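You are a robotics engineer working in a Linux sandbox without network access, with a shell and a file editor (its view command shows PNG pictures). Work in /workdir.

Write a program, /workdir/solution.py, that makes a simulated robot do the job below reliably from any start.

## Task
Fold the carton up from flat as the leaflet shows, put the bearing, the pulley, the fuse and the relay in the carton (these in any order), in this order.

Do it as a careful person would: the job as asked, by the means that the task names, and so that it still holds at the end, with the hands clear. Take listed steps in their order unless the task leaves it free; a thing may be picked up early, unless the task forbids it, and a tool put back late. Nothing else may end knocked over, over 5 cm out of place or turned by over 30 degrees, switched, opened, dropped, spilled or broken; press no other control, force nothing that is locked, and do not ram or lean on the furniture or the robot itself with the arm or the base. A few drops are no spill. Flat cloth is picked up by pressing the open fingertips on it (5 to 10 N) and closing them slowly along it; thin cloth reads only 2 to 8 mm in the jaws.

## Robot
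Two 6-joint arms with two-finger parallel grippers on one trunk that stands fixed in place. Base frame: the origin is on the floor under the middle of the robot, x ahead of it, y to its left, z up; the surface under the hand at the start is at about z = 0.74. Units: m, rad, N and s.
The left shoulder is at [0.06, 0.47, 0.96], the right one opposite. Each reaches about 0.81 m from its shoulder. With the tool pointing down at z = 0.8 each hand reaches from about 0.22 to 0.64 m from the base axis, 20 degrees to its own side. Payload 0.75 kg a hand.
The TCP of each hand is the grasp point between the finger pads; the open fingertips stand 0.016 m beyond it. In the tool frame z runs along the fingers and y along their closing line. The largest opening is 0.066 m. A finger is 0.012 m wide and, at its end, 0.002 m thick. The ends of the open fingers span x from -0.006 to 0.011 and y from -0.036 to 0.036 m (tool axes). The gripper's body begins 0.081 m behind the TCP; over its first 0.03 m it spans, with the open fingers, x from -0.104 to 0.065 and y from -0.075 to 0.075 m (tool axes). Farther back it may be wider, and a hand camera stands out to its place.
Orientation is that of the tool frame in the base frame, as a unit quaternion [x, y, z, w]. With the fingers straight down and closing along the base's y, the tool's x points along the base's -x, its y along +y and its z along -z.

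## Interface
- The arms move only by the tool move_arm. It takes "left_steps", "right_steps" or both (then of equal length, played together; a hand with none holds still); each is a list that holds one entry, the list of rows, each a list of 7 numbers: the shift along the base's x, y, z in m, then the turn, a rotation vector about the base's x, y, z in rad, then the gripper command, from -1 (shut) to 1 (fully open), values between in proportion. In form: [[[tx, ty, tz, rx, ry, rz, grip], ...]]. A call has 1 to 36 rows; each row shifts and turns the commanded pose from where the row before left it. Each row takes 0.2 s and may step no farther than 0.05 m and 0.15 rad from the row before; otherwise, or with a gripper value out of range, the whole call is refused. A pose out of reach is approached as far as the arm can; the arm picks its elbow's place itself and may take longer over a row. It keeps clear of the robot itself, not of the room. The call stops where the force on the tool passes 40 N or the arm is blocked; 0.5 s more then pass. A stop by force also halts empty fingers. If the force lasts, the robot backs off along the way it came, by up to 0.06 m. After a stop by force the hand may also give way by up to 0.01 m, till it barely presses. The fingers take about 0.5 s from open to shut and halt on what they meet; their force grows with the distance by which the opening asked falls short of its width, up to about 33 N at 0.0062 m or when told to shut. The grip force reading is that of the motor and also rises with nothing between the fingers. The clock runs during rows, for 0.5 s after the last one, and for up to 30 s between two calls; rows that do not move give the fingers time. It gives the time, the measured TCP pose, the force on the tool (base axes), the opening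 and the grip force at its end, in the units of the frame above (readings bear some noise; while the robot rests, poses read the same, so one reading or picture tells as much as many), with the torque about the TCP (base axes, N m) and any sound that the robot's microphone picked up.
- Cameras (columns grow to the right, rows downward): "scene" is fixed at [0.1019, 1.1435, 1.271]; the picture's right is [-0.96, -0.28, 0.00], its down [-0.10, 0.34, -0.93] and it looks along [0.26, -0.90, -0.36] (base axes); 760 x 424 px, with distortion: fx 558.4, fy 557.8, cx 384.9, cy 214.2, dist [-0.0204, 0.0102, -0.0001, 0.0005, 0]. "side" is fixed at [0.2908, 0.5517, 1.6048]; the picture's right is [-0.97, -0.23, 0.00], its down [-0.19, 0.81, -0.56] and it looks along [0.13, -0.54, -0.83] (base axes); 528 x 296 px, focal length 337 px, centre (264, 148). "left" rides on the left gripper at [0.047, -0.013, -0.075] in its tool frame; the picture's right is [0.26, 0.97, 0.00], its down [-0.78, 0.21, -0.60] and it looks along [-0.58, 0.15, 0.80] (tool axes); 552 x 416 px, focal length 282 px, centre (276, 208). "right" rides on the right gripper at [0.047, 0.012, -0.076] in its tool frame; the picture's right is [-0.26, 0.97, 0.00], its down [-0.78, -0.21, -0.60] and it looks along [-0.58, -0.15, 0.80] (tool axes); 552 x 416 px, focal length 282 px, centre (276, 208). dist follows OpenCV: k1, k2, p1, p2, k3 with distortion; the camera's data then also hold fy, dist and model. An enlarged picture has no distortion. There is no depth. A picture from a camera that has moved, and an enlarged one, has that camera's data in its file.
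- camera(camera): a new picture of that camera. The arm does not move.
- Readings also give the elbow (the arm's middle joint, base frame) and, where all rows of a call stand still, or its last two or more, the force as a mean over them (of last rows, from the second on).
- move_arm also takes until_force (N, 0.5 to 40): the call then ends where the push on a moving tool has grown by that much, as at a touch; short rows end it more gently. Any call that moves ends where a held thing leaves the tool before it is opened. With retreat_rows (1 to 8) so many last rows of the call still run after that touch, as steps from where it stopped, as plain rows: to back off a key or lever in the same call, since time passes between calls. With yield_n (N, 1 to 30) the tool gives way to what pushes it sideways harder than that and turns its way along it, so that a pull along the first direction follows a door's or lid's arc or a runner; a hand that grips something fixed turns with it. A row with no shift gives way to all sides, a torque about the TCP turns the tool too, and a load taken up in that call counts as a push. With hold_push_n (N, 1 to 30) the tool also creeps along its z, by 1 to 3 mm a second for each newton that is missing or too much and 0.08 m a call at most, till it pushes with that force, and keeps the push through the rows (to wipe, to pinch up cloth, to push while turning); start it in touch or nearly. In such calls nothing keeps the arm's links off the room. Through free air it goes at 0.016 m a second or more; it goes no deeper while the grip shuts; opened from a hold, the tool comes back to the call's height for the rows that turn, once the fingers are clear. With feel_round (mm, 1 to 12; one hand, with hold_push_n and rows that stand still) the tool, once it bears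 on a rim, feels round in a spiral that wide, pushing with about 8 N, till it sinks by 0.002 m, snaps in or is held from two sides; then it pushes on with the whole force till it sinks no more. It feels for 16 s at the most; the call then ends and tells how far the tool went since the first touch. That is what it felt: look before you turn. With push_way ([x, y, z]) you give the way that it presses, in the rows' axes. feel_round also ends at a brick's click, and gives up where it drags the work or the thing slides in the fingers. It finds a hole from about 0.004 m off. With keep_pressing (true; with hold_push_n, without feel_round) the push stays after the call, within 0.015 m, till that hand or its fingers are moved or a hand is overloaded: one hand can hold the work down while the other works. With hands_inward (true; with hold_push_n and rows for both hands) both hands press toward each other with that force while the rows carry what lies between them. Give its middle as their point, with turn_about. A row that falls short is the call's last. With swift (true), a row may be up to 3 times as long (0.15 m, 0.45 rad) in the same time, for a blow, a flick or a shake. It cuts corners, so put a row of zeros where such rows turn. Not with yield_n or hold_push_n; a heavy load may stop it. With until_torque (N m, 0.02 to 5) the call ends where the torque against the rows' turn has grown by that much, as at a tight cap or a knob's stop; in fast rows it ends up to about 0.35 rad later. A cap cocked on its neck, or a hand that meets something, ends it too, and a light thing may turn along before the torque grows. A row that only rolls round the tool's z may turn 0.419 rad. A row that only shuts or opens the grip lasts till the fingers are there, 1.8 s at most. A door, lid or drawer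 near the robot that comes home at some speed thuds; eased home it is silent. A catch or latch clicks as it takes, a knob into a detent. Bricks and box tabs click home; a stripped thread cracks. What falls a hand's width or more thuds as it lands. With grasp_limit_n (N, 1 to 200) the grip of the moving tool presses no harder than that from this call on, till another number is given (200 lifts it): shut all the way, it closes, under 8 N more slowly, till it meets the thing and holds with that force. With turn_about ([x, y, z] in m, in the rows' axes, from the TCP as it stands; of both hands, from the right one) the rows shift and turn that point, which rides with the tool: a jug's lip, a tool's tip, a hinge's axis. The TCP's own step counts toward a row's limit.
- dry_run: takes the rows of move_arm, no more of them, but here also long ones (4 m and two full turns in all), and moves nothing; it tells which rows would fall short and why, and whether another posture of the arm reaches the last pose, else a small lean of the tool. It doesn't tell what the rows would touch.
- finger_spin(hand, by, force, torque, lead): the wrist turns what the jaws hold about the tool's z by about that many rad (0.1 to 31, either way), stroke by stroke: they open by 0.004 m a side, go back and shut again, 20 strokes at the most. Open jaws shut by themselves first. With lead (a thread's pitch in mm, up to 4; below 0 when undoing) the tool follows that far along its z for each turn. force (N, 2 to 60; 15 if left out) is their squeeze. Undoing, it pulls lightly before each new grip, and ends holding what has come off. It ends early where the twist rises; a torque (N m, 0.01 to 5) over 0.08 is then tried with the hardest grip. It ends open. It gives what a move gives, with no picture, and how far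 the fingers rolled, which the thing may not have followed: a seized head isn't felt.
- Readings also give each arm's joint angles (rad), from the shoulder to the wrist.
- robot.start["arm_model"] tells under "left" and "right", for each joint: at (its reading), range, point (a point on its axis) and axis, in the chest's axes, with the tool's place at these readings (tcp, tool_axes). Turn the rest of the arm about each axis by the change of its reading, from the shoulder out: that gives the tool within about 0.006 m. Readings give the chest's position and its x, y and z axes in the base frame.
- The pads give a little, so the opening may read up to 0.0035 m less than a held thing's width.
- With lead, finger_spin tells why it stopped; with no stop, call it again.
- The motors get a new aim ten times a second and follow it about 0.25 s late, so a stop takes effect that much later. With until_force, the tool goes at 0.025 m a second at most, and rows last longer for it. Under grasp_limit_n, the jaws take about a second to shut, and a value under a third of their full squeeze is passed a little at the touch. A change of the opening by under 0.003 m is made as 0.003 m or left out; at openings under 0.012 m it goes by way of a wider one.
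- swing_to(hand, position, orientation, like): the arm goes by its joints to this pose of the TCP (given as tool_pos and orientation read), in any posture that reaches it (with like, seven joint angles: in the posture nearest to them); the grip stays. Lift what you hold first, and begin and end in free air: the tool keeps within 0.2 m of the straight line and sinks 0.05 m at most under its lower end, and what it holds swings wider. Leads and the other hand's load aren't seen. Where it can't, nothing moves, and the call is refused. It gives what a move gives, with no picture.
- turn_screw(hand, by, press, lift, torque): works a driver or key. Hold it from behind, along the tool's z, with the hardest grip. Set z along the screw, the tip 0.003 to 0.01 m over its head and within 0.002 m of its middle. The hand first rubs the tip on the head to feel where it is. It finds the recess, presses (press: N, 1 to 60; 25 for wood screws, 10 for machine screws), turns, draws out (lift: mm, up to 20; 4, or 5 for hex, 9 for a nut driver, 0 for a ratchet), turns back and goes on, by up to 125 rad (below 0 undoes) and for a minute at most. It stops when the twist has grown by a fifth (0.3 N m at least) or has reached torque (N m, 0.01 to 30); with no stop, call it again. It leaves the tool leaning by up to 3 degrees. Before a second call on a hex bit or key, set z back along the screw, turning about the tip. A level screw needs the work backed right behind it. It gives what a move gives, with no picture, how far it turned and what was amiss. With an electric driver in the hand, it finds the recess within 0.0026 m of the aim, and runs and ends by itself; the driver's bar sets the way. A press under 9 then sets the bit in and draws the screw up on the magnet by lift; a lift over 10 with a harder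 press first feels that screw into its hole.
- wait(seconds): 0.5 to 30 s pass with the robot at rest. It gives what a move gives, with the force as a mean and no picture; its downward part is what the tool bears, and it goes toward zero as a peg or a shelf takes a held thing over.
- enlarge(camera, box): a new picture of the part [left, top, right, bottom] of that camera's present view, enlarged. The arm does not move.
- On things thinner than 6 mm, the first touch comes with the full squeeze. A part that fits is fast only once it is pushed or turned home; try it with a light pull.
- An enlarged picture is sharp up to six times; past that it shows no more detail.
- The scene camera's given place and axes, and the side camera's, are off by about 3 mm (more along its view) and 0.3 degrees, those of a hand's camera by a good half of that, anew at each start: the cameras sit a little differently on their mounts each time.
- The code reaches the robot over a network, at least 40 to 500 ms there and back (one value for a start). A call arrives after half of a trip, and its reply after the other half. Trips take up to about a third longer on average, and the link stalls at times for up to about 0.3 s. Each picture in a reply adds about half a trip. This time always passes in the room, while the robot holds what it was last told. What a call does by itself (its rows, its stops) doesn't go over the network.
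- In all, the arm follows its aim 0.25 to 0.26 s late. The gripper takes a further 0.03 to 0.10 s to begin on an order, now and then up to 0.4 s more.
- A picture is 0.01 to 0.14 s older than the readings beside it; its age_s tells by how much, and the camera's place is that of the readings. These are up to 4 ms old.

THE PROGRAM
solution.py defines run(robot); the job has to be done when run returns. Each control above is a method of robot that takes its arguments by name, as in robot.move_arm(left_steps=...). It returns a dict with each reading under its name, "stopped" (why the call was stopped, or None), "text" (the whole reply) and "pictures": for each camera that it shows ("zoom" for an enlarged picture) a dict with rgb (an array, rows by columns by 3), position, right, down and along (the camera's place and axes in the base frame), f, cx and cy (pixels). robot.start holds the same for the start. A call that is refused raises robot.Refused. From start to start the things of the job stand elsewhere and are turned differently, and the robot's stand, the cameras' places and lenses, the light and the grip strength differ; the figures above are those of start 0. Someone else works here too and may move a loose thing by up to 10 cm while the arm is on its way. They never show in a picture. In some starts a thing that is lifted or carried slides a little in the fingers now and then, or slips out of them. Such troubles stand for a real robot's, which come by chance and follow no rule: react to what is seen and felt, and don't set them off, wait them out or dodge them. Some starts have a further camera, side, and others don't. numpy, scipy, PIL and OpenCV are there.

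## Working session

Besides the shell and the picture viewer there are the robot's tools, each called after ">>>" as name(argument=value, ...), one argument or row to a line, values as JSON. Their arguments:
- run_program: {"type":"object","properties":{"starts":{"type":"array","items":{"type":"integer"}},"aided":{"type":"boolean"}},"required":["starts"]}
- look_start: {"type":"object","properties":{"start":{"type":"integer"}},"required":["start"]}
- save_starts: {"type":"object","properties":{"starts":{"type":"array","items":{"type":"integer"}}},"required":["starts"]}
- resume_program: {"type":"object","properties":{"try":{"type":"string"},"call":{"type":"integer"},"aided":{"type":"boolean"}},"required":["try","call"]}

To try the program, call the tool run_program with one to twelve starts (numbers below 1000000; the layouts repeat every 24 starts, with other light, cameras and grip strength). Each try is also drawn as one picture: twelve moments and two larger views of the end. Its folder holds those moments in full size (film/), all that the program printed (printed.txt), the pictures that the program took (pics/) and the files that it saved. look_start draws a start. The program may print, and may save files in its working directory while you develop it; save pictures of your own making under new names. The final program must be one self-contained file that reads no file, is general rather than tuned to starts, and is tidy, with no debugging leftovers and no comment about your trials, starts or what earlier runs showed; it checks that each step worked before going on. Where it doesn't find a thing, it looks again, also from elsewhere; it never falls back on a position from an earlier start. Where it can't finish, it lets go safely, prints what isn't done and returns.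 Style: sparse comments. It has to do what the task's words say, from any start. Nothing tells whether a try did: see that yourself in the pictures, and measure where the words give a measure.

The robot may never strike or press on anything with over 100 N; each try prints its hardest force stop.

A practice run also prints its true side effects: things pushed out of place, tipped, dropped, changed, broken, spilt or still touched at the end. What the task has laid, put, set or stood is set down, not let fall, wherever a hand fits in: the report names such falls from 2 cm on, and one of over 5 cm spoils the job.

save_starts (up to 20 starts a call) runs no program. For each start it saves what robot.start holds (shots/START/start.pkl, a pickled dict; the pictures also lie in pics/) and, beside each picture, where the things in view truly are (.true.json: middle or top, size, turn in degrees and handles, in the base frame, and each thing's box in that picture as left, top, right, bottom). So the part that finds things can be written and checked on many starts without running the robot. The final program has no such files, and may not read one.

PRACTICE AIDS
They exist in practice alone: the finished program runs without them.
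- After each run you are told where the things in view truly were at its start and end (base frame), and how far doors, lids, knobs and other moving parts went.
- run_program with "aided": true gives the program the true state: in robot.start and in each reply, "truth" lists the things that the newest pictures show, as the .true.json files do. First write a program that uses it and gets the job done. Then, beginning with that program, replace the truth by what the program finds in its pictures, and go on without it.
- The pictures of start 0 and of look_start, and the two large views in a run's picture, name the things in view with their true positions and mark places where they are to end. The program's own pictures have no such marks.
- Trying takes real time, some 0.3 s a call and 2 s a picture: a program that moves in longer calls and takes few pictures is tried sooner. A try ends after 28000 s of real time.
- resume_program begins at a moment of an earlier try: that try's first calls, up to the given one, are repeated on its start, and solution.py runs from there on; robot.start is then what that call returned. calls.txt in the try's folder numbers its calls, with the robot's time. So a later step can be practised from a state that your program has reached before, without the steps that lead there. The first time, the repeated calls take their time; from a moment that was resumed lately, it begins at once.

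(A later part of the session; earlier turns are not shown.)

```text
truly, parts that move: carton left front ear turns from 90 (shut) to 0 (open) degrees: 0 at the start, -75.7 to 161 on the way, 89.6 at the end; carton right front ear turns from 90 (shut) to 0 (open) degrees: 0 at the start, -75.7 to 162.6 on the way, 89.6 at the end; carton front wall turns from 90 (shut) to 0 (open) degrees: 0 at the start, 0 to 160.5 on the way, 89.3 at the end; carton right inner wall turns from 90 (shut) to 0 (open) degrees: 0 at the start, 0 to 110.6 on the way, 86.9 at the end; carton right wall top turns from 90 (shut) to 0 (open) degrees: 0 at the start, -0.6 to 98.6 on the way, 92.4 at the end; carton left outer wall turns from 90 (shut) to 0 (open) degrees: 0 at the start, -0.1 to 90.5 on the way, 89.5 at the end; carton right outer wall turns from 90 (shut) to 0 (open) degrees: 0 at the start, -3.2 to 90.5 on the way, 89.5 at the end; carton left wall top turns from 90 (shut) to 0 (open) degrees: 0 at the start, 0 to 99.2 on the way, 93 at the end
The carton is folded and holds all four parts.

start 219: the program ran to its end; ended at 730 s after 428 calls; force stops 0; side effects: none; picture: runs/095_start219/film.png
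truly, at the start (base frame, m): carton middle [0.465, -0.056, 0.741], turned -58.0 degrees; bearing middle [0.39, 0.422, 0.75], turned -73.0 degrees; carton inside top [0.468, -0.054, 0.743], turned -58.0 degrees; pulley middle [0.404, 0.302, 0.755], turned 175.0 degrees; fuse middle [0.515, -0.346, 0.754], turned -17.0 degrees; relay middle [0.548, -0.439, 0.756], turned -1.0 degrees; carton front wall middle [0.375, -0.113, 0.741], turned to 0.0 degrees (shut 90.0, open 0.0); carton right front ear middle [0.457, -0.238, 0.741], turned to 0.0 degrees (shut 90.0, open 0.0); carton left wall top middle [0.368, 0.095, 0.741], turned to 0.0 degrees (shut 90.0, open 0.0); carton left outer wall middle [0.385, 0.068, 0.741], turned to 0.0 degrees (shut 90.0, open 0.0); carton left inner wall middle [0.351, 0.122, 0.741], turned to 0.0 degrees (shut 90.0, open 0.0); carton left front ear middle [0.296, 0.014, 0.741], turned to 0.0 degrees (shut 90.0, open 0.0); carton right outer wall middle [0.544, -0.181, 0.741], turned to 0.0 degrees (shut 90.0, open 0.0); carton right wall top middle [0.561, -0.208, 0.741], turned to 0.0 degrees (shut 90.0, open 0.0); carton left back ear middle [0.472, 0.126, 0.741], turned to 0.0 degrees (shut 90.0, open 0.0); carton right inner wall middle [0.578, -0.235, 0.741], turned to 0.0 degrees (shut 90.0, open 0.0)
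truly, at the end (base frame, m): carton middle [0.401, -0.003, 0.741], turned -87.0 degrees; bearing middle [0.361, 0.052, 0.753], turned -63.0 degrees; carton inside top [0.405, -0.002, 0.743], turned -87.0 degrees; pulley middle [0.426, 0.055, 0.758], turned -178.0 degrees; fuse middle [0.402, -0.061, 0.757], turned 3.0 degrees; relay middle [0.41, -0.004, 0.759], turned 3.0 degrees; carton right wall top middle [0.407, -0.118, 0.799], turned to 93.0 degrees (shut 90.0, open 0.0); carton left wall top middle [0.395, 0.113, 0.799], turned to 91.4 degrees (shut 90.0, open 0.0); carton right outer wall middle [0.407, -0.121, 0.771], turned to 89.5 degrees (shut 90.0, open 0.0); carton left outer wall middle [0.395, 0.116, 0.771], turned to 89.5 degrees (shut 90.0, open 0.0); carton right inner wall middle [0.407, -0.114, 0.771], turned to 86.3 degrees (shut 90.0, open 0.0); carton right front ear middle [0.365, -0.12, 0.77], turned to 89.6 degrees (shut 90.0, open 0.0); carton left inner wall middle [0.395, 0.109, 0.771], turned to 87.9 degrees (shut 90.0, open 0.0); carton right back ear middle [0.449, -0.115, 0.77], turned to 89.6 degrees (shut 90.0, open 0.0); carton left back ear middle [0.437, 0.115, 0.77], turned to 89.6 degrees (shut 90.0, open 0.0); carton left front ear middle [0.353, 0.11, 0.77], turned to 89.6 degrees (shut 90.0, open 0.0)
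truly, parts that move: carton front wall turns from 90 (shut) to 0 (open) degrees: 0 at the start, -0.1 to 160.1 on the way, 89.3 at the end; carton right front ear turns from 90 (shut) to 0 (open) degrees: 0 at the start, -74.2 to 161 on the way, 89.6 at the end; carton left wall top turns from 90 (shut) to 0 (open) degrees: 0 at the start, -0.4 to 98.7 on the way, 91.4 at the end; carton left outer wall turns from 90 (shut) to 0 (open) degrees: 0 at the start, -0.1 to 90.5 on the way, 89.5 at the end; carton left inner wall turns from 90 (shut) to 0 (open) degrees: 0 at the start, -0.4 to 112.9 on the way, 87.9 at the end; carton left front ear turns from 90 (shut) to 0 (open) degrees: 0 at the start, -74.2 to 162.5 on the way, 89.6 at the end; carton right outer wall turns from 90 (shut) to 0 (open) degrees: 0 at the start, -2.9 to 90.5 on the way, 89.5 at the end; carton right wall top turns from 90 (shut) to 0 (open) degrees: 0 at the start, 0 to 99.8 on the way, 93 at the end
The carton is folded and holds all four parts.

start 220: the program ran to its end; ended at 685 s after 419 calls; force stops 0; side effects: none; picture: runs/095_start220/film.png
truly, at the start (base frame, m): carton middle [0.412, -0.015, 0.741], turned -88.0 degrees; bearing middle [0.458, 0.274, 0.75], turned 107.0 degrees; carton inside top [0.416, -0.014, 0.743], turned -88.0 degrees; pulley middle [0.488, 0.381, 0.755], turned 166.0 degrees; fuse middle [0.283, -0.354, 0.754], turned 149.0 degrees; relay middle [0.627, -0.362, 0.756], turned 27.0 degrees; carton right outer wall middle [0.418, -0.162, 0.741], turned to 0.0 degrees (shut 90.0, open 0.0); carton right wall top middle [0.42, -0.194, 0.741], turned to 0.0 degrees (shut 90.0, open 0.0); carton right front ear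 middle [0.314, -0.168, 0.741], turned to 0.0 degrees (shut 90.0, open 0.0); carton right inner wall middle [0.421, -0.226, 0.741], turned to 0.0 degrees (shut 90.0, open 0.0); carton right back ear middle [0.523, -0.16, 0.741], turned to 0.0 degrees (shut 90.0, open 0.0); carton front wall middle [0.307, -0.019, 0.741], turned to 0.0 degrees (shut 90.0, open 0.0); carton left front ear middle [0.302, 0.131, 0.741], turned to 0.0 degrees (shut 90.0, open 0.0); carton left outer wall middle [0.407, 0.133, 0.741], turned to 0.0 degrees (shut 90.0, open 0.0); carton left wall top middle [0.405, 0.165, 0.741], turned to 0.0 degrees (shut 90.0, open 0.0); carton back wall middle [0.518, -0.01, 0.741], turned to 0.0 degrees (shut 90.0, open 0.0)
truly, at the end (base frame, m): carton middle [0.389, -0.001, 0.741], turned -86.0 degrees; bearing middle [0.348, 0.052, 0.753], turned 121.0 degrees; carton inside top [0.393, -0.001, 0.743], turned -86.0 degrees; pulley middle [0.414, 0.058, 0.758], turned -178.0 degrees; fuse middle [0.392, -0.063, 0.757], turned -176.0 degrees; relay middle [0.399, -0.005, 0.759], turned 4.0 degrees; carton left wall top middle [0.381, 0.114, 0.799], turned to 92.4 degrees (shut 90.0, open 0.0); carton right wall top middle [0.397, -0.116, 0.799], turned to 91.7 degrees (shut 90.0, open 0.0); carton left outer wall middle [0.381, 0.117, 0.771], turned to 89.5 degrees (shut 90.0, open 0.0); carton right outer wall middle [0.397, -0.119, 0.771], turned to 89.5 degrees (shut 90.0, open 0.0); carton left inner wall middle [0.381, 0.11, 0.771], turned to 86.9 degrees (shut 90.0, open 0.0); carton right inner wall middle [0.397, -0.112, 0.771], turned to 87.6 degrees (shut 90.0, open 0.0); carton left back ear middle [0.423, 0.117, 0.77], turned to 89.6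 degrees (shut 90.0, open 0.0); carton right front ear middle [0.355, -0.119, 0.77], turned to 89.6 degrees (shut 90.0, open 0.0); carton left front ear middle [0.339, 0.111, 0.77], turned to 89.6 degrees (shut 90.0, open 0.0); carton right back ear middle [0.439, -0.113, 0.77], turned to 89.6 degrees (shut 90.0, open 0.0)
truly, parts that move: carton right outer wall turns from 90 (shut) to 0 (open) degrees: 0 at the start, -2.6 to 90.5 on the way, 89.5 at the end; carton right wall top turns from 90 (shut) to 0 (open) degrees: 0 at the start, 0 to 98.6 on the way, 91.7 at the end; carton right front ear turns from 90 (shut) to 0 (open) degrees: 0 at the start, -76.2 to 161.4 on the way, 89.6 at the end; carton right inner wall turns from 90 (shut) to 0 (open) degrees: 0 at the start, -0.1 to 111.8 on the way, 87.6 at the end; carton right back ear turns from 90 (shut) to 0 (open) degrees: 0 at the start, -71 to 164 on the way, 89.6 at the end; carton front wall turns from 90 (shut) to 0 (open) degrees: 0 at the start, 0 to 160.7 on the way, 89.3 at the end; carton left front ear turns from 90 (shut) to 0 (open) degrees: 0 at the start, -76.2 to 164.4 on the way, 89.6 at the end; carton left outer wall turns from 90 (shut) to 0 (open) degrees: 0 at the start, -0.1 to 90.5 on the way, 89.5 at the end
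The carton is folded and holds all four parts.

start 221: the program ran to its end; ended at 782 s after 488 calls; force stops 0; side effects: none; picture: runs/095_start221/film.png
truly, at the start (base frame, m): carton middle [0.46, 0.031, 0.741], turned -97.0 degrees; bearing middle [0.559, 0.384, 0.75], turned 68.0 degrees; carton inside top [0.464, 0.03, 0.743], turned -97.0 degrees; pulley middle [0.34, 0.299, 0.755], turned -3.0 degrees; fuse middle [0.496, -0.313, 0.754], turned -29.0 degrees; relay middle [0.734, -0.326, 0.756], turned 86.0 degrees; carton right front ear middle [0.337, -0.104, 0.741], turned to 0.0 degrees (shut 90.0, open 0.0); carton left front ear middle [0.376, 0.193, 0.741], turned to 0.0 degrees (shut 90.0, open 0.0); carton right outer wall middle [0.441, -0.115, 0.741], turned to 0.0 degrees (shut 90.0, open 0.0); carton right wall top middle [0.436, -0.147, 0.741], turned to 0.0 degrees (shut 90.0, open 0.0); carton right inner wall middle [0.432, -0.179, 0.741], turned to 0.0 degrees (shut 90.0, open 0.0); carton front wall middle [0.355, 0.045, 0.741], turned to 0.0 degrees (shut 90.0, open 0.0); carton left wall top middle [0.483, 0.209, 0.741], turned to 0.0 degrees (shut 90.0, open 0.0); carton left outer wall middle [0.479, 0.177, 0.741], turned to 0.0 degrees (shut 90.0, open 0.0); carton left inner wall middle [0.487, 0.241, 0.741], turned to 0.0 degrees (shut 90.0, open 0.0); carton right back ear middle [0.544, -0.131, 0.741], turned to 0.0 degrees (shut 90.0, open 0.0)
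truly, at the end (base frame, m): carton middle [0.401, 0.001, 0.741], turned -86.0 degrees; bearing middle [0.36, 0.057, 0.753], turned 80.0 degrees; carton inside top [0.405, 0.001, 0.743], turned -86.0 degrees; pulley middle [0.426, 0.06, 0.758], turned 18.0 degrees; fuse middle [0.4, -0.058, 0.757], turned 3.0 degrees; relay middle [0.408, -0.001, 0.759], turned 3.0 degrees; carton right wall top middle [0.409, -0.114, 0.799], turned to 93.1 degrees (shut 90.0, open 0.0); carton left wall top middle [0.394, 0.116, 0.799], turned to 93.0 degrees (shut 90.0, open 0.0); carton right outer wall middle [0.409, -0.117, 0.771], turned to 89.5 degrees (shut 90.0, open 0.0); carton left outer wall middle [0.394, 0.119, 0.771], turned to 89.5 degrees (shut 90.0, open 0.0); carton right inner wall middle [0.409, -0.11, 0.771], turned to 86.2 degrees (shut 90.0, open 0.0); carton right front ear middle [0.367, -0.117, 0.77], turned to 89.6 degrees (shut 90.0, open 0.0); carton left inner wall middle [0.394, 0.112, 0.771], turned to 86.3 degrees (shut 90.0, open 0.0); carton right back ear middle [0.451, -0.111, 0.77], turned to 89.6 degrees (shut 90.0, open 0.0); carton left back ear middle [0.436, 0.119, 0.77], turned to 89.6 degrees (shut 90.0, open 0.0); carton left front ear middle [0.352, 0.113, 0.77], turned to 89.6 degrees (shut 90.0, open 0.0)
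truly, parts that move: carton right front ear turns from 90 (shut) to 0 (open) degrees: 0 at the start, -75.6 to 156.7 on the way, 89.6 at the end; carton left front ear turns from 90 (shut) to 0 (open) degrees: 0 at the start, -75.6 to 167 on the way, 89.6 at the end; carton right outer wall turns from 90 (shut) to 0 (open) degrees: 0 at the start, -3.4 to 90.5 on the way, 89.5 at the end; carton right wall top turns from 90 (shut) to 0 (open) degrees: 0 at the start, -0.1 to 99.8 on the way, 93.1 at the end; carton right inner wall turns from 90 (shut) to 0 (open) degrees: 0 at the start, 0 to 111.9 on the way, 86.2 at the end; carton front wall turns from 90 (shut) to 0 (open) degrees: 0 at the start, 0 to 160.5 on the way, 89.3 at the end; carton left wall top turns from 90 (shut) to 0 (open) degrees: 0 at the start, 0 to 98.9 on the way, 93 at the end; carton left outer wall turns from 90 (shut) to 0 (open) degrees: 0 at the start, -0.1 to 90.5 on the way, 89.5 at the end
Trying to raise the back wall: the wall sprang too far back.
Trying to put the pulley in the carton: the jaws missed the pulley.
The carton is folded and holds all four parts.

start 222: the program ran to its end; ended at 953 s after 528 calls; force stops 0; side effects: none; picture: runs/095_start222/film.png
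truly, at the start (base frame, m): carton middle [0.473, 0.042, 0.741], turned -106.0 degrees; bearing middle [0.63, 0.31, 0.75], turned 70.0 degrees; carton inside top [0.477, 0.041, 0.743], turned -106.0 degrees; pulley middle [0.53, 0.348, 0.755], turned -167.0 degrees; fuse middle [0.344, -0.254, 0.754], turned -55.0 degrees; relay middle [0.433, -0.323, 0.756], turned 77.0 degrees; carton left front ear middle [0.413, 0.214, 0.741], turned to 0.0 degrees (shut 90.0, open 0.0); carton right front ear middle [0.332, -0.073, 0.741], turned to 0.0 degrees (shut 90.0, open 0.0); carton front wall middle [0.371, 0.071, 0.741], turned to 0.0 degrees (shut 90.0, open 0.0); carton left outer wall middle [0.513, 0.184, 0.741], turned to 0.0 degrees (shut 90.0, open 0.0); carton right wall top middle [0.424, -0.131, 0.741], turned to 0.0 degrees (shut 90.0, open 0.0); carton right outer wall middle [0.433, -0.1, 0.741], turned to 0.0 degrees (shut 90.0, open 0.0); carton left wall top middle [0.522, 0.215, 0.741], turned to 0.0 degrees (shut 90.0, open 0.0); carton right inner wall middle [0.415, -0.162, 0.741], turned to 0.0 degrees (shut 90.0, open 0.0); carton left inner wall middle [0.531, 0.246, 0.741], turned to 0.0 degrees (shut 90.0, open 0.0); carton right back ear middle [0.533, -0.13, 0.741], turned to 0.0 degrees (shut 90.0, open 0.0)
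truly, at the end (base frame, m): carton middle [0.396, -0.006, 0.741], turned -89.0 degrees; bearing middle [0.358, 0.047, 0.753], turned 86.0 degrees; carton inside top [0.4, -0.006, 0.743], turned -89.0 degrees; pulley middle [0.425, 0.05, 0.758], turned -162.0 degrees; fuse middle [0.39, -0.067, 0.757], turned 1.0 degrees; relay middle [0.401, -0.009, 0.759], turned 2.0 degrees; carton right wall top middle [0.398, -0.121, 0.799], turned to 92.4 degrees (shut 90.0, open 0.0); carton left wall top middle [0.394, 0.109, 0.799], turned to 92.6 degrees (shut 90.0, open 0.0); carton right outer wall middle [0.398, -0.124, 0.771], turned to 89.5 degrees (shut 90.0, open 0.0); carton left outer wall middle [0.394, 0.113, 0.771], turned to 89.5 degrees (shut 90.0, open 0.0); carton right inner wall middle [0.398, -0.117, 0.771], turned to 86.9 degrees (shut 90.0, open 0.0); carton left inner wall middle [0.394, 0.105, 0.771], turned to 86.6 degrees (shut 90.0, open 0.0); carton right front ear middle [0.356, -0.122, 0.77], turned to 89.6 degrees (shut 90.0, open 0.0); carton right back ear middle [0.44, -0.12, 0.77], turned to 89.6 degrees (shut 90.0, open 0.0); carton left back ear middle [0.437, 0.11, 0.77], turned to 89.6 degrees (shut 90.0, open 0.0); carton left front ear middle [0.352, 0.109, 0.77], turned to 89.6 degrees (shut 90.0, open 0.0)
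truly, parts that move: carton left front ear turns from 90 (shut) to 0 (open) degrees: 0 at the start, -73.6 to 162 on the way, 89.6 at the end; carton right front ear turns from 90 (shut) to 0 (open) degrees: 0 at the start, -73.6 to 161.9 on the way, 89.6 at the end; carton front wall turns from 90 (shut) to 0 (open) degrees: 0 at the start, 0 to 160 on the way, 89.4 at the end; carton left outer wall turns from 90 (shut) to 0 (open) degrees: 0 at the start, -0.1 to 90.5 on the way, 89.5 at the end; carton right wall top turns from 90 (shut) to 0 (open) degrees: 0 at the start, -0.4 to 98.2 on the way, 92.4 at the end; carton right outer wall turns from 90 (shut) to 0 (open) degrees: 0 at the start, -2 to 90.5 on the way, 89.5 at the end; carton left wall top turns from 90 (shut) to 0 (open) degrees: 0 at the start, -0.3 to 99.3 on the way, 92.6 at the end; carton right inner wall turns from 90 (shut) to 0 (open) degrees: 0 at the start, 0 to 109.4 on the way, 86.9 at the end
Trying to roll the left end over: the end wall stays down.
The carton is folded and holds all four parts.

start 223: the program ran to its end; ended at 808 s after 466 calls; force stops 0; side effects: none; picture: runs/095_start223/film.png
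truly, at the start (base frame, m): carton middle [0.424, -0.059, 0.741], turned 86.0 degrees; bearing middle [0.265, 0.394, 0.75], turned -20.0 degrees; carton inside top [0.42, -0.058, 0.743], turned 86.0 degrees; pulley middle [0.443, 0.343, 0.755], turned -75.0 degrees; fuse middle [0.557, -0.304, 0.754], turned -150.0 degrees; relay middle [0.277, -0.263, 0.756], turned -42.0 degrees; carton right inner wall middle [0.44, 0.152, 0.741], turned to 0.0 degrees (shut 90.0, open 0.0); carton right wall top middle [0.438, 0.121, 0.741], turned to 0.0 degrees (shut 90.0, open 0.0); carton right back ear middle [0.331, 0.098, 0.741], turned to 0.0 degrees (shut 90.0, open 0.0); carton right outer wall middle [0.435, 0.088, 0.741], turned to 0.0 degrees (shut 90.0, open 0.0); carton back wall middle [0.319, -0.051, 0.741], turned to 0.0 degrees (shut 90.0, open 0.0); carton right front ear middle [0.539, 0.083, 0.741], turned to 0.0 degrees (shut 90.0, open 0.0); carton left back ear middle [0.309, -0.2, 0.741], turned to 0.0 degrees (shut 90.0, open 0.0); carton left outer wall middle [0.413, -0.206, 0.741], turned to 0.0 degrees (shut 90.0, open 0.0); carton left wall top middle [0.411, -0.238, 0.741], turned to 0.0 degrees (shut 90.0, open 0.0); carton left inner wall middle [0.409, -0.27, 0.741], turned to 0.0 degrees (shut 90.0, open 0.0)
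truly, at the end (base frame, m): carton middle [0.389, 0.0, 0.741], turned 92.0 degrees; bearing middle [0.349, 0.053, 0.753], turned 2.0 degrees; carton inside top [0.385, 0.0, 0.743], turned 92.0 degrees; pulley middle [0.414, 0.055, 0.758], turned -66.0 degrees; fuse middle [0.388, -0.058, 0.757], turned -179.0 degrees; relay middle [0.397, -0.004, 0.759], turned 2.0 degrees; carton left wall top middle [0.392, -0.115, 0.799], turned to 93.1 degrees (shut 90.0, open 0.0); carton right wall top middle [0.386, 0.115, 0.799], turned to 92.2 degrees (shut 90.0, open 0.0); carton left outer wall middle [0.392, -0.119, 0.771], turned to 89.5 degrees (shut 90.0, open 0.0); carton right outer wall middle [0.386, 0.118, 0.771], turned to 89.5 degrees (shut 90.0, open 0.0); carton left inner wall middle [0.392, -0.111, 0.771], turned to 86.2 degrees (shut 90.0, open 0.0); carton right inner wall middle [0.386, 0.111, 0.771], turned to 87.1 degrees (shut 90.0, open 0.0); carton left back ear middle [0.35, -0.116, 0.77], turned to 89.6 degrees (shut 90.0, open 0.0); carton left front ear middle [0.434, -0.114, 0.77], turned to 89.6 degrees (shut 90.0, open 0.0); carton right front ear middle [0.428, 0.116, 0.77], turned to 89.6 degrees (shut 90.0, open 0.0); carton right back ear middle [0.344, 0.114, 0.77], turned to 89.6 degrees (shut 90.0, open 0.0)
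truly, parts that move: carton right inner wall turns from 90 (shut) to 0 (open) degrees: 0 at the start, -0.1 to 112 on the way, 87.1 at the end; carton right wall top turns from 90 (shut) to 0 (open) degrees: 0 at the start, -0.1 to 98.2 on the way, 92.2 at the end; carton right back ear turns from 90 (shut) to 0 (open) degrees: 0 at the start, -74.7 to 162.8 on the way, 89.6 at the end; carton right outer wall turns from 90 (shut) to 0 (open) degrees: 0 at the start, -0.1 to 90.5 on the way, 89.5 at the end; carton back wall turns from 90 (shut) to 0 (open) degrees: 0 at the start, 0 to 160.2 on the way, 89.4 at the end; carton right front ear turns from 90 (shut) to 0 (open) degrees: 0 at the start, -65.8 to 159.6 on the way, 89.6 at the end; carton left back ear turns from 90 (shut) to 0 (open) degrees: 0 at the start, -74.7 to 160.9 on the way, 89.6 at the end; carton left outer wall turns from 90 (shut) to 0 (open) degrees: 0 at the start, -2.8 to 90.5 on the way, 89.5 at the end
The carton is folded and holds all four parts.

start 224: the program ran to its end; ended at 772 s after 440 calls; force stops 0; side effects: none; picture: runs/095_start224/film.png
truly, at the start (base frame, m): carton middle [0.444, 0.073, 0.741], turned 90.0 degrees; bearing middle [0.476, 0.395, 0.75], turned 97.0 degrees; carton inside top [0.44, 0.073, 0.743], turned 90.0 degrees; pulley middle [0.643, 0.161, 0.755], turned -118.0 degrees; fuse middle [0.393, -0.399, 0.754], turned -10.0 degrees; relay middle [0.546, -0.268, 0.756], turned -18.0 degrees; carton back wall middle [0.338, 0.072, 0.741], turned to 0.0 degrees (shut 90.0, open 0.0); carton right back ear middle [0.339, 0.222, 0.741], turned to 0.0 degrees (shut 90.0, open 0.0); carton left back ear middle [0.341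, -0.077, 0.741], turned to 0.0 degrees (shut 90.0, open 0.0); carton left inner wall middle [0.446, -0.138, 0.741], turned to 0.0 degrees (shut 90.0, open 0.0); carton right outer wall middle [0.443, 0.221, 0.741], turned to 0.0 degrees (shut 90.0, open 0.0); carton left wall top middle [0.445, -0.107, 0.741], turned to 0.0 degrees (shut 90.0, open 0.0); carton left outer wall middle [0.445, -0.074, 0.741], turned to 0.0 degrees (shut 90.0, open 0.0); carton right wall top middle [0.443, 0.253, 0.741], turned to 0.0 degrees (shut 90.0, open 0.0); carton right inner wall middle [0.442, 0.285, 0.741], turned to 0.0 degrees (shut 90.0, open 0.0); carton front wall middle [0.55, 0.074, 0.741], turned to 0.0 degrees (shut 90.0, open 0.0)
truly, at the end (base frame, m): carton middle [0.4, -0.002, 0.741], turned 92.0 degrees; bearing middle [0.363, 0.054, 0.753], turned 109.0 degrees; carton inside top [0.396, -0.002, 0.743], turned 92.0 degrees; pulley middle [0.425, 0.057, 0.758], turned -110.0 degrees; fuse middle [0.395, -0.062, 0.757], turned 2.0 degrees; relay middle [0.406, -0.005, 0.759], turned 1.0 degrees; carton left wall top middle [0.404, -0.117, 0.799], turned to 93.1 degrees (shut 90.0, open 0.0); carton right wall top middle [0.396, 0.113, 0.799], turned to 92.7 degrees (shut 90.0, open 0.0); carton left outer wall middle [0.404, -0.121, 0.771], turned to 89.5 degrees (shut 90.0, open 0.0); carton right outer wall middle [0.396, 0.116, 0.771], turned to 89.5 degrees (shut 90.0, open 0.0); carton left inner wall middle [0.404, -0.114, 0.771], turned to 86.2 degrees (shut 90.0, open 0.0); carton left back ear middle [0.362, -0.119, 0.77], turned to 89.6 degrees (shut 90.0, open 0.0); carton right inner wall middle [0.396, 0.109, 0.771], turned to 86.6 degrees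 (shut 90.0, open 0.0); carton right front ear middle [0.438, 0.114, 0.77], turned to 89.6 degrees (shut 90.0, open 0.0); carton left front ear middle [0.447, -0.116, 0.77], turned to 89.6 degrees (shut 90.0, open 0.0); carton right back ear middle [0.354, 0.111, 0.77], turned to 89.6 degrees (shut 90.0, open 0.0)
truly, parts that move: carton back wall turns from 90 (shut) to 0 (open) degrees: 0 at the start, 0 to 160.1 on the way, 89.4 at the end; carton right back ear turns from 90 (shut) to 0 (open) degrees: 0 at the start, -74.4 to 159.9 on the way, 89.6 at the end; carton left back ear turns from 90 (shut) to 0 (open) degrees: 0 at the start, -74.4 to 159 on the way, 89.6 at the end; carton left inner wall turns from 90 (shut) to 0 (open) degrees: 0 at the start, 0 to 111.8 on the way, 86.2 at the end; carton right outer wall turns from 90 (shut) to 0 (open) degrees: 0 at the start, -0.2 to 90.5 on the way, 89.5 at the end; carton left wall top turns from 90 (shut) to 0 (open) degrees: 0 at the start, 0 to 98.8 on the way, 93.1 at the end; carton left outer wall turns from 90 (shut) to 0 (open) degrees: 0 at the start, -2.6 to 90.5 on the way, 89.5 at the end; carton right wall top turns from 90 (shut) to 0 (open) degrees: 0 at the start, 0 to 99.6 on the way, 92.7 at the end
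The carton is folded and holds all four parts.

start 225: the program ran to its end; ended at 700 s after 409 calls; force stops 0; side effects: none; picture: runs/095_start225/film.png
truly, at the start (base frame, m): carton middle [0.457, 0.055, 0.741], turned 105.0 degrees; bearing middle [0.325, 0.465, 0.75], turned 128.0 degrees; carton inside top [0.453, 0.054, 0.743], turned 105.0 degrees; pulley middle [0.44, 0.418, 0.755], turned 60.0 degrees; fuse middle [0.346, -0.43, 0.754], turned -28.0 degrees; relay middle [0.585, -0.326, 0.756], turned -21.0 degrees; carton right back ear middle [0.317, 0.172, 0.741], turned to 0.0 degrees (shut 90.0, open 0.0); carton right wall top middle [0.41, 0.228, 0.741], turned to 0.0 degrees (shut 90.0, open 0.0); carton right inner wall middle [0.402, 0.259, 0.741], turned to 0.0 degrees (shut 90.0, open 0.0); carton right outer wall middle [0.418, 0.197, 0.741], turned to 0.0 degrees (shut 90.0, open 0.0); carton left back ear middle [0.395, -0.117, 0.741], turned to 0.0 degrees (shut 90.0, open 0.0); carton right front ear middle [0.519, 0.226, 0.741], turned to 0.0 degrees (shut 90.0, open 0.0); carton back wall middle [0.354, 0.027, 0.741], turned to 0.0 degrees (shut 90.0, open 0.0); carton left outer wall middle [0.495, -0.088, 0.741], turned to 0.0 degrees (shut 90.0, open 0.0); carton left wall top middle [0.503, -0.119, 0.741], turned to 0.0 degrees (shut 90.0, open 0.0); carton left inner wall middle [0.511, -0.15, 0.741], turned to 0.0 degrees (shut 90.0, open 0.0)
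truly, at the end (base frame, m): carton middle [0.401, -0.002, 0.741], turned 93.0 degrees; bearing middle [0.361, 0.054, 0.753], turned 135.0 degrees; carton inside top [0.397, -0.002, 0.743], turned 93.0 degrees; pulley middle [0.427, 0.056, 0.758], turned 71.0 degrees; fuse middle [0.395, -0.063, 0.757], turned 2.0 degrees; relay middle [0.403, -0.007, 0.759], turned 2.0 degrees; carton right wall top middle [0.395, 0.113, 0.799], turned to 91.5 degrees (shut 90.0, open 0.0); carton left wall top middle [0.406, -0.117, 0.799], turned to 92.7 degrees (shut 90.0, open 0.0); carton right outer wall middle [0.395, 0.117, 0.771], turned to 89.5 degrees (shut 90.0, open 0.0); carton left outer wall middle [0.406, -0.12, 0.771], turned to 89.5 degrees (shut 90.0, open 0.0); carton right inner wall middle [0.395, 0.11, 0.771], turned to 87.8 degrees (shut 90.0, open 0.0); carton left inner wall middle [0.406, -0.113, 0.771], turned to 86.6 degrees (shut 90.0, open 0.0); carton right front ear middle [0.437, 0.115, 0.77], turned to 89.6 degrees (shut 90.0, open 0.0); carton left back ear middle [0.364, -0.119, 0.77], turned to 89.6 degrees (shut 90.0, open 0.0); carton right back ear middle [0.353, 0.111, 0.77], turned to 89.6 degrees (shut 90.0, open 0.0); carton left front ear middle [0.448, -0.115, 0.77], turned to 89.6 degrees (shut 90.0, open 0.0)
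truly, parts that move: carton right back ear turns from 90 (shut) to 0 (open) degrees: 0 at the start, -71 to 160.5 on the way, 89.6 at the end; carton right wall top turns from 90 (shut) to 0 (open) degrees: 0 at the start, 0 to 99.2 on the way, 91.5 at the end; carton right inner wall turns from 90 (shut) to 0 (open) degrees: 0 at the start, -0.1 to 111.3 on the way, 87.8 at the end; carton right outer wall turns from 90 (shut) to 0 (open) degrees: 0 at the start, -0.1 to 91.4 on the way, 89.5 at the end; carton left back ear turns from 90 (shut) to 0 (open) degrees: 0 at the start, -71 to 162.4 on the way, 89.6 at the end; carton right front ear turns from 90 (shut) to 0 (open) degrees: 0 at the start, -66.9 to 160.5 on the way, 89.6 at the end; carton back wall turns from 90 (shut) to 0 (open) degrees: 0 at the start, 0 to 159.3 on the way, 89.3 at the end; carton left outer wall turns from 90 (shut) to 0 (open) degrees: 0 at the start, -2 to 90.5 on the way, 89.5 at the end
The carton is folded and holds all four parts.

start 226: the program ran to its end; ended at 752 s after 433 calls; force stops 1, the hardest at 59 N; side effects: none; picture: runs/095_start226/film.png
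truly, at the start (base frame, m): carton middle [0.411, -0.012, 0.741], turned -109.0 degrees; bearing middle [0.311, 0.418, 0.75], turned -43.0 degrees; carton inside top [0.414, -0.013, 0.743], turned -109.0 degrees; pulley middle [0.347, 0.306, 0.755], turned -117.0 degrees; fuse middle [0.392, -0.296, 0.754], turned -19.0 degrees; relay middle [0.589, -0.386, 0.756], turned 122.0 degrees; carton right wall top middle [0.353, -0.182, 0.741], turned to 0.0 degrees (shut 90.0, open 0.0); carton right inner wall middle [0.342, -0.213, 0.741], turned to 0.0 degrees (shut 90.0, open 0.0); carton right outer wall middle [0.363, -0.152, 0.741], turned to 0.0 degrees (shut 90.0, open 0.0); carton right back ear middle [0.461, -0.187, 0.741], turned to 0.0 degrees (shut 90.0, open 0.0); carton right front ear middle [0.264, -0.12, 0.741], turned to 0.0 degrees (shut 90.0, open 0.0); carton left front ear middle [0.36, 0.163, 0.741], turned to 0.0 degrees (shut 90.0, open 0.0); carton front wall middle [0.311, 0.022, 0.741], turned to 0.0 degrees (shut 90.0, open 0.0); carton left outer wall middle [0.458, 0.127, 0.741], turned to 0.0 degrees (shut 90.0, open 0.0); carton left wall top middle [0.469, 0.158, 0.741], turned to 0.0 degrees (shut 90.0, open 0.0); carton back wall middle [0.511, -0.046, 0.741], turned to 0.0 degrees (shut 90.0, open 0.0)
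truly, at the end (base frame, m): carton middle [0.393, -0.002, 0.741], turned -87.0 degrees; bearing middle [0.351, 0.051, 0.753], turned -23.0 degrees; carton inside top [0.397, -0.001, 0.743], turned -87.0 degrees; pulley middle [0.418, 0.053, 0.758], turned -101.0 degrees; fuse middle [0.386, -0.058, 0.757], turned 3.0 degrees; relay middle [0.382, 0.0, 0.759], turned -177.0 degrees; carton right wall top middle [0.399, -0.117, 0.799], turned to 92.6 degrees (shut 90.0, open 0.0); carton left wall top middle [0.387, 0.113, 0.799], turned to 91.9 degrees (shut 90.0, open 0.0); carton right outer wall middle [0.399, -0.12, 0.771], turned to 89.5 degrees (shut 90.0, open 0.0); carton left outer wall middle [0.387, 0.117, 0.771], turned to 89.5 degrees (shut 90.0, open 0.0); carton right inner wall middle [0.399, -0.113, 0.771], turned to 86.7 degrees (shut 90.0, open 0.0); carton right front ear middle [0.357, -0.119, 0.77], turned to 89.6 degrees (shut 90.0, open 0.0); carton left inner wall middle [0.387, 0.11, 0.771], turned to 87.4 degrees (shut 90.0, open 0.0); carton right back ear middle [0.441, -0.114, 0.77], turned to 89.6 degrees (shut 90.0, open 0.0); carton left back ear middle [0.429, 0.116, 0.77], turned to 89.6 degrees (shut 90.0, open 0.0); carton left front ear middle [0.345, 0.111, 0.77], turned to 89.6 degrees (shut 90.0, open 0.0)
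truly, parts that move: carton right wall top turns from 90 (shut) to 0 (open) degrees: 0 at the start, 0 to 99.8 on the way, 92.6 at the end; carton right inner wall turns from 90 (shut) to 0 (open) degrees: 0 at the start, 0 to 110 on the way, 86.7 at the end; carton right outer wall turns from 90 (shut) to 0 (open) degrees: 0 at the start, -2.5 to 90.5 on the way, 89.5 at the end; carton right back ear turns from 90 (shut) to 0 (open) degrees: 0 at the start, -71.6 to 162.5 on the way, 89.6 at the end; carton right front ear turns from 90 (shut) to 0 (open) degrees: 0 at the start, -75.2 to 162 on the way, 89.6 at the end; carton left front ear turns from 90 (shut) to 0 (open) degrees: 0 at the start, -75.2 to 163.5 on the way, 89.6 at the end; carton front wall turns from 90 (shut) to 0 (open) degrees: 0 at the start, 0 to 160.4 on the way, 89.3 at the end; carton left outer wall turns from 90 (shut) to 0 (open) degrees: 0 at the start, -0.1 to 90.5 on the way, 89.5 at the end
Trying to put the bearing in the carton: stopped in row 6 (left hand): the held thing left the tool.
Trying to put the bearing in the carton: stopped in row 5 (left hand): the force on the tool passed its limit at 59 N (the readings are from after the stop).
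The carton is folded and holds all four parts.

start 227: the program ran to its end; ended at 753 s after 438 calls; force stops 0; side effects: none; picture: runs/095_start227/film.png
truly, at the start (base frame, m): carton middle [0.491, -0.047, 0.741], turned 97.0 degrees; bearing middle [0.455, 0.407, 0.75], turned 85.0 degrees; carton inside top [0.487, -0.048, 0.743], turned 97.0 degrees; pulley middle [0.501, 0.31, 0.755], turned 110.0 degrees; fuse middle [0.485, -0.372, 0.754], turned 13.0 degrees; relay middle [0.371, -0.32, 0.756], turned -169.0 degrees; carton left back ear middle [0.405, -0.208, 0.741], turned to 0.0 degrees (shut 90.0, open 0.0); carton right back ear middle [0.37, 0.089, 0.741], turned to 0.0 degrees (shut 90.0, open 0.0); carton back wall middle [0.386, -0.06, 0.741], turned to 0.0 degrees (shut 90.0, open 0.0); carton left outer wall middle [0.509, -0.194, 0.741], turned to 0.0 degrees (shut 90.0, open 0.0); carton left wall top middle [0.512, -0.226, 0.741], turned to 0.0 degrees (shut 90.0, open 0.0); carton right wall top middle [0.47, 0.131, 0.741], turned to 0.0 degrees (shut 90.0, open 0.0); carton right inner wall middle [0.466, 0.163, 0.741], turned to 0.0 degrees (shut 90.0, open 0.0); carton right outer wall middle [0.474, 0.099, 0.741], turned to 0.0 degrees (shut 90.0, open 0.0); carton left inner wall middle [0.516, -0.257, 0.741], turned to 0.0 degrees (shut 90.0, open 0.0); carton left front ear middle [0.612, -0.183, 0.741], turned to 0.0 degrees (shut 90.0, open 0.0)
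truly, at the end (base frame, m): carton middle [0.392, 0.001, 0.741], turned 94.0 degrees; bearing middle [0.35, 0.055, 0.753], turned 99.0 degrees; carton inside top [0.388, 0.001, 0.743], turned 94.0 degrees; pulley middle [0.416, 0.058, 0.758], turned 121.0 degrees; fuse middle [0.391, -0.062, 0.757], turned 4.0 degrees; relay middle [0.384, -0.006, 0.759], turned -176.0 degrees; carton right wall top middle [0.384, 0.116, 0.799], turned to 91.6 degrees (shut 90.0, open 0.0); carton left wall top middle [0.4, -0.114, 0.799], turned to 92.0 degrees (shut 90.0, open 0.0); carton right outer wall middle [0.384, 0.119, 0.771], turned to 89.5 degrees (shut 90.0, open 0.0); carton left outer wall middle [0.401, -0.117, 0.771], turned to 89.5 degrees (shut 90.0, open 0.0); carton right inner wall middle [0.384, 0.112, 0.771], turned to 87.7 degrees (shut 90.0, open 0.0); carton left inner wall middle [0.4, -0.11, 0.771], turned to 87.3 degrees (shut 90.0, open 0.0); carton right front ear middle [0.426, 0.119, 0.77], turned to 89.6 degrees (shut 90.0, open 0.0); carton left back ear middle [0.358, -0.117, 0.77], turned to 89.6 degrees (shut 90.0, open 0.0); carton right back ear middle [0.342, 0.113, 0.77], turned to 89.6 degrees (shut 90.0, open 0.0); carton left front ear middle [0.443, -0.111, 0.77], turned to 89.6 degrees (shut 90.0, open 0.0)
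truly, parts that move: carton left back ear turns from 90 (shut) to 0 (open) degrees: 0 at the start, -74.8 to 160.2 on the way, 89.6 at the end; carton right back ear turns from 90 (shut) to 0 (open) degrees: 0 at the start, -74.8 to 161.1 on the way, 89.6 at the end; carton back wall turns from 90 (shut) to 0 (open) degrees: 0 at the start, 0 to 160.3 on the way, 89.3 at the end; carton left outer wall turns from 90 (shut) to 0 (open) degrees: 0 at the start, -2.5 to 90.4 on the way, 89.5 at the end; carton left wall top turns from 90 (shut) to 0 (open) degrees: 0 at the start, 0 to 98.7 on the way, 92 at the end; carton right wall top turns from 90 (shut) to 0 (open) degrees: 0 at the start, 0 to 99.3 on the way, 91.6 at the end; carton right inner wall turns from 90 (shut) to 0 (open) degrees: 0 at the start, -0.1 to 110.2 on the way, 87.7 at the end; carton right outer wall turns from 90 (shut) to 0 (open) degrees: 0 at the start, -0.1 to 90.5 on the way, 89.5 at the end
The carton is folded and holds all four parts.
```

```bash
cd /workdir && cmp solution.py old/v94/solution.py && echo same && wc -l solution.py && python3 -m py_compile solution.py && grep -nE "open\(|truth|pickle|imwrite|\.save\(" solution.py; ls runs | tail -30; ls runs/095_start226; cat runs/095_start226/printed.txt | tail -40
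```

```text
same
1410 solution.py
091_start203
092_start193
092_start196
092_start199
092_start202
093_start199
094_start204
094_start205
094_start206
094_start207
094_start208
094_start209
094_start210
094_start211
094_start212
094_start213
094_start214
094_start215
095_start216
095_start217
095_start218
095_start219
095_start220
095_start221
095_start222
095_start223
095_start224
095_start225
095_start226
095_start227
calls.txt
film
film.png
pics
printed.txt
solution.py
Trying to put the bearing in the carton: stopped in row 6 (left hand): the held thing left the tool.
Trying to put the bearing in the carton: stopped in row 5 (left hand): the force on the tool passed its limit at 59 N (the readings are from after the stop).
The carton is folded and holds all four parts.
```

```bash
cd /workdir && grep -n -iE "stop|force" runs/095_start226/calls.txt | tail -30; tail -80 runs/095_start226/calls.txt | cut -c1-260
```

```text
354 627.8 s move_arm
355 628.7 s move_arm
356 629.5 s move_arm
357 630.4 s move_arm
358 631.3 s move_arm
359 632.2 s move_arm
360 634.2 s move_arm
361 636.1 s move_arm
362 639.2 s move_arm
363 639.4 s camera
364 643.1 s move_arm
365 643.2 s camera
366 645.1 s move_arm
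367 646.8 s move_arm
368 648.6 s move_arm
369 650.1 s move_arm
370 650.3 s camera
371 652.4 s move_arm
372 655.9 s move_arm
373 657.6 s move_arm
374 658.5 s move_arm
375 659.4 s move_arm
376 660.2 s move_arm
377 661.1 s move_arm
378 662.0 s move_arm
379 664.1 s move_arm
380 665.8 s move_arm
381 668.9 s move_arm
382 669.1 s camera
383 671.6 s move_arm
384 675.5 s move_arm
385 675.7 s camera
386 679.6 s move_arm
387 681.3 s move_arm
388 683.2 s move_arm
389 684.7 s move_arm
390 684.9 s camera
391 687.0 s move_arm
392 690.9 s move_arm
393 692.6 s move_arm
394 693.4 s move_arm
395 694.3 s move_arm
396 695.2 s move_arm
397 696.2 s move_arm
398 697.0 s move_arm
399 699.1 s move_arm
400 700.8 s move_arm
401 703.7 s move_arm
402 703.8 s camera
403 707.4 s move_arm
404 707.6 s camera
405 710.2 s move_arm
406 711.9 s move_arm
407 713.7 s move_arm
408 715.2 s move_arm
409 715.4 s camera
410 717.5 s move_arm
411 721.0 s move_arm
412 722.7 s move_arm
413 723.6 s move_arm
414 724.4 s move_arm
415 725.3 s move_arm
416 726.2 s move_arm
417 727.0 s move_arm
418 729.2 s move_arm
419 730.9 s move_arm
420 733.8 s move_arm
421 734.0 s camera
422 736.5 s move_arm
423 739.0 s move_arm
424 739.2 s camera
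425 740.8 s move_arm
426 741.0 s camera
427 742.5 s move_arm
428 742.7 s camera
429 745.3 s move_arm
430 747.8 s move_arm
431 747.9 s camera
432 749.5 s move_arm
433 752.0 s move_arm
```

```bash
cd /workdir && ls runs/095_start226/pics | grep png | tail -50; grep -n "" runs/095_start226/calls.txt | sed -n 305,356p | cut -c1-120; grep -n "^def \|^class \|    def " solution.py | tail -40
```

```text
186_left.png
187_right.png
193_right.png
198_left.png
217_left.png
218_right.png
224_left.png
230_left.png
231_right.png
237_left.png
242_left.png
243_right.png
249_right.png
254_left.png
255_right.png
261_right.png
266_left.png
267_right.png
273_left.png
284_left.png
292_left.png
313_left.png
314_right.png
322_left.png
323_right.png
329_right.png
339_right.png
348_right.png
362_left.png
363_right.png
372_left.png
378_right.png
384_left.png
391_left.png
394_left.png
399_right.png
411_left.png
413_left.png
419_right.png
431_left.png
434_right.png
440_left.png
452_right.png
454_right.png
459_left.png
472_right.png
475_left.png
477_left.png
479_left.png
482_right.png
305:305 545.8 s move_arm
306:306 547.3 s move_arm
307:307 548.7 s move_arm
308:308 549.8 s move_arm
309:309 551.0 s move_arm
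310:310 552.8 s move_arm
311:311 553.9 s move_arm
312:312 554.8 s move_arm
313:313 556.1 s move_arm
314:314 557.1 s move_arm
315:315 561.9 s move_arm
316:316 562.0 s camera
317:317 562.3 s camera
318:318 565.6 s move_arm
319:319 566.9 s move_arm
320:320 567.7 s move_arm
321:321 568.6 s move_arm
322:322 569.5 s move_arm
323:323 570.5 s move_arm
324:324 572.8 s move_arm
325:325 576.5 s move_arm
326:326 576.7 s camera
327:327 578.6 s move_arm
328:328 580.3 s move_arm
329:329 582.2 s move_arm
330:330 583.8 s move_arm
331:331 583.9 s camera
332:332 586.4 s move_arm
333:333 587.9 s move_arm
334:334 591.6 s move_arm
335:335 593.1 s move_arm
336:336 596.9 s move_arm
337:337 597.0 s camera
338:338 599.0 s move_arm
339:339 600.7 s move_arm
340:340 602.1 s move_arm
341:341 606.0 s move_arm
342:342 607.5 s move_arm
343:343 611.2 s move_arm
344:344 611.4 s camera
345:345 613.4 s move_arm
346:346 613.5 s camera
347:347 615.8 s move_arm
348:348 617.4 s move_arm
349:349 619.3 s move_arm
350:350 620.8 s move_arm
351:351 621.0 s camera
352:352 623.1 s move_arm
353:353 626.1 s move_arm
354:354 627.8 s move_arm
355:355 628.7 s move_arm
356:356 629.5 s move_arm
1014:    def raise_wall(self, sv):
1039:    def sweep_ear(self, arm, sv):
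1046:    def fold_ear(self, arm, sv):
1063:    def push_wall(self, arm, sv):
1070:    def lift_flap(self, arm):
1074:        def edge(angle):
1088:    def raise_end(self, arm):
1092:        def under(*angles):
1107:    def roll_end(self, arm):
1112:        def rolled(angle, length, backing):
1117:        def rock(leans, width, push=NONE):
1142:    def seat_end(self, arm):
1150:    def close_end(self, arm):
1154:        def stands():
1177:    def steps(self):
1184:class Packer:
1191:    def __init__(self, bench):
1195:    def nearer(self, point):
1198:    def views(self, points, distance):
1203:    def glance(self, points, distance):
1211:    def survey(self, sights):
1216:    def confirm(self, part, place):
1230:    def locate(self, part):
1240:    def explore(self):
1247:    def upright(arm, point, heading, give=0):
1259:    def grip(self, part):
1267:    def pick(self, part):
1276:    def set_down(self, arm, part, position, axes, height):
1298:    def take_to(self, part, goal, height):
1311:    def parking_place(self, part):
1321:    def park(self, part):
1325:    def move_aside(self, part):
1333:    def gap(self, part, points=GRID):
1338:    def lies_inside(self, part):
1352:    def room_for(self, part):
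1358:    def follow_carton(self, arm):
1366:    def pack(self, part):
1367:        def slot(arm, position, axes):
1386:def do_job(bench, packer):
1403:def run(robot):
```

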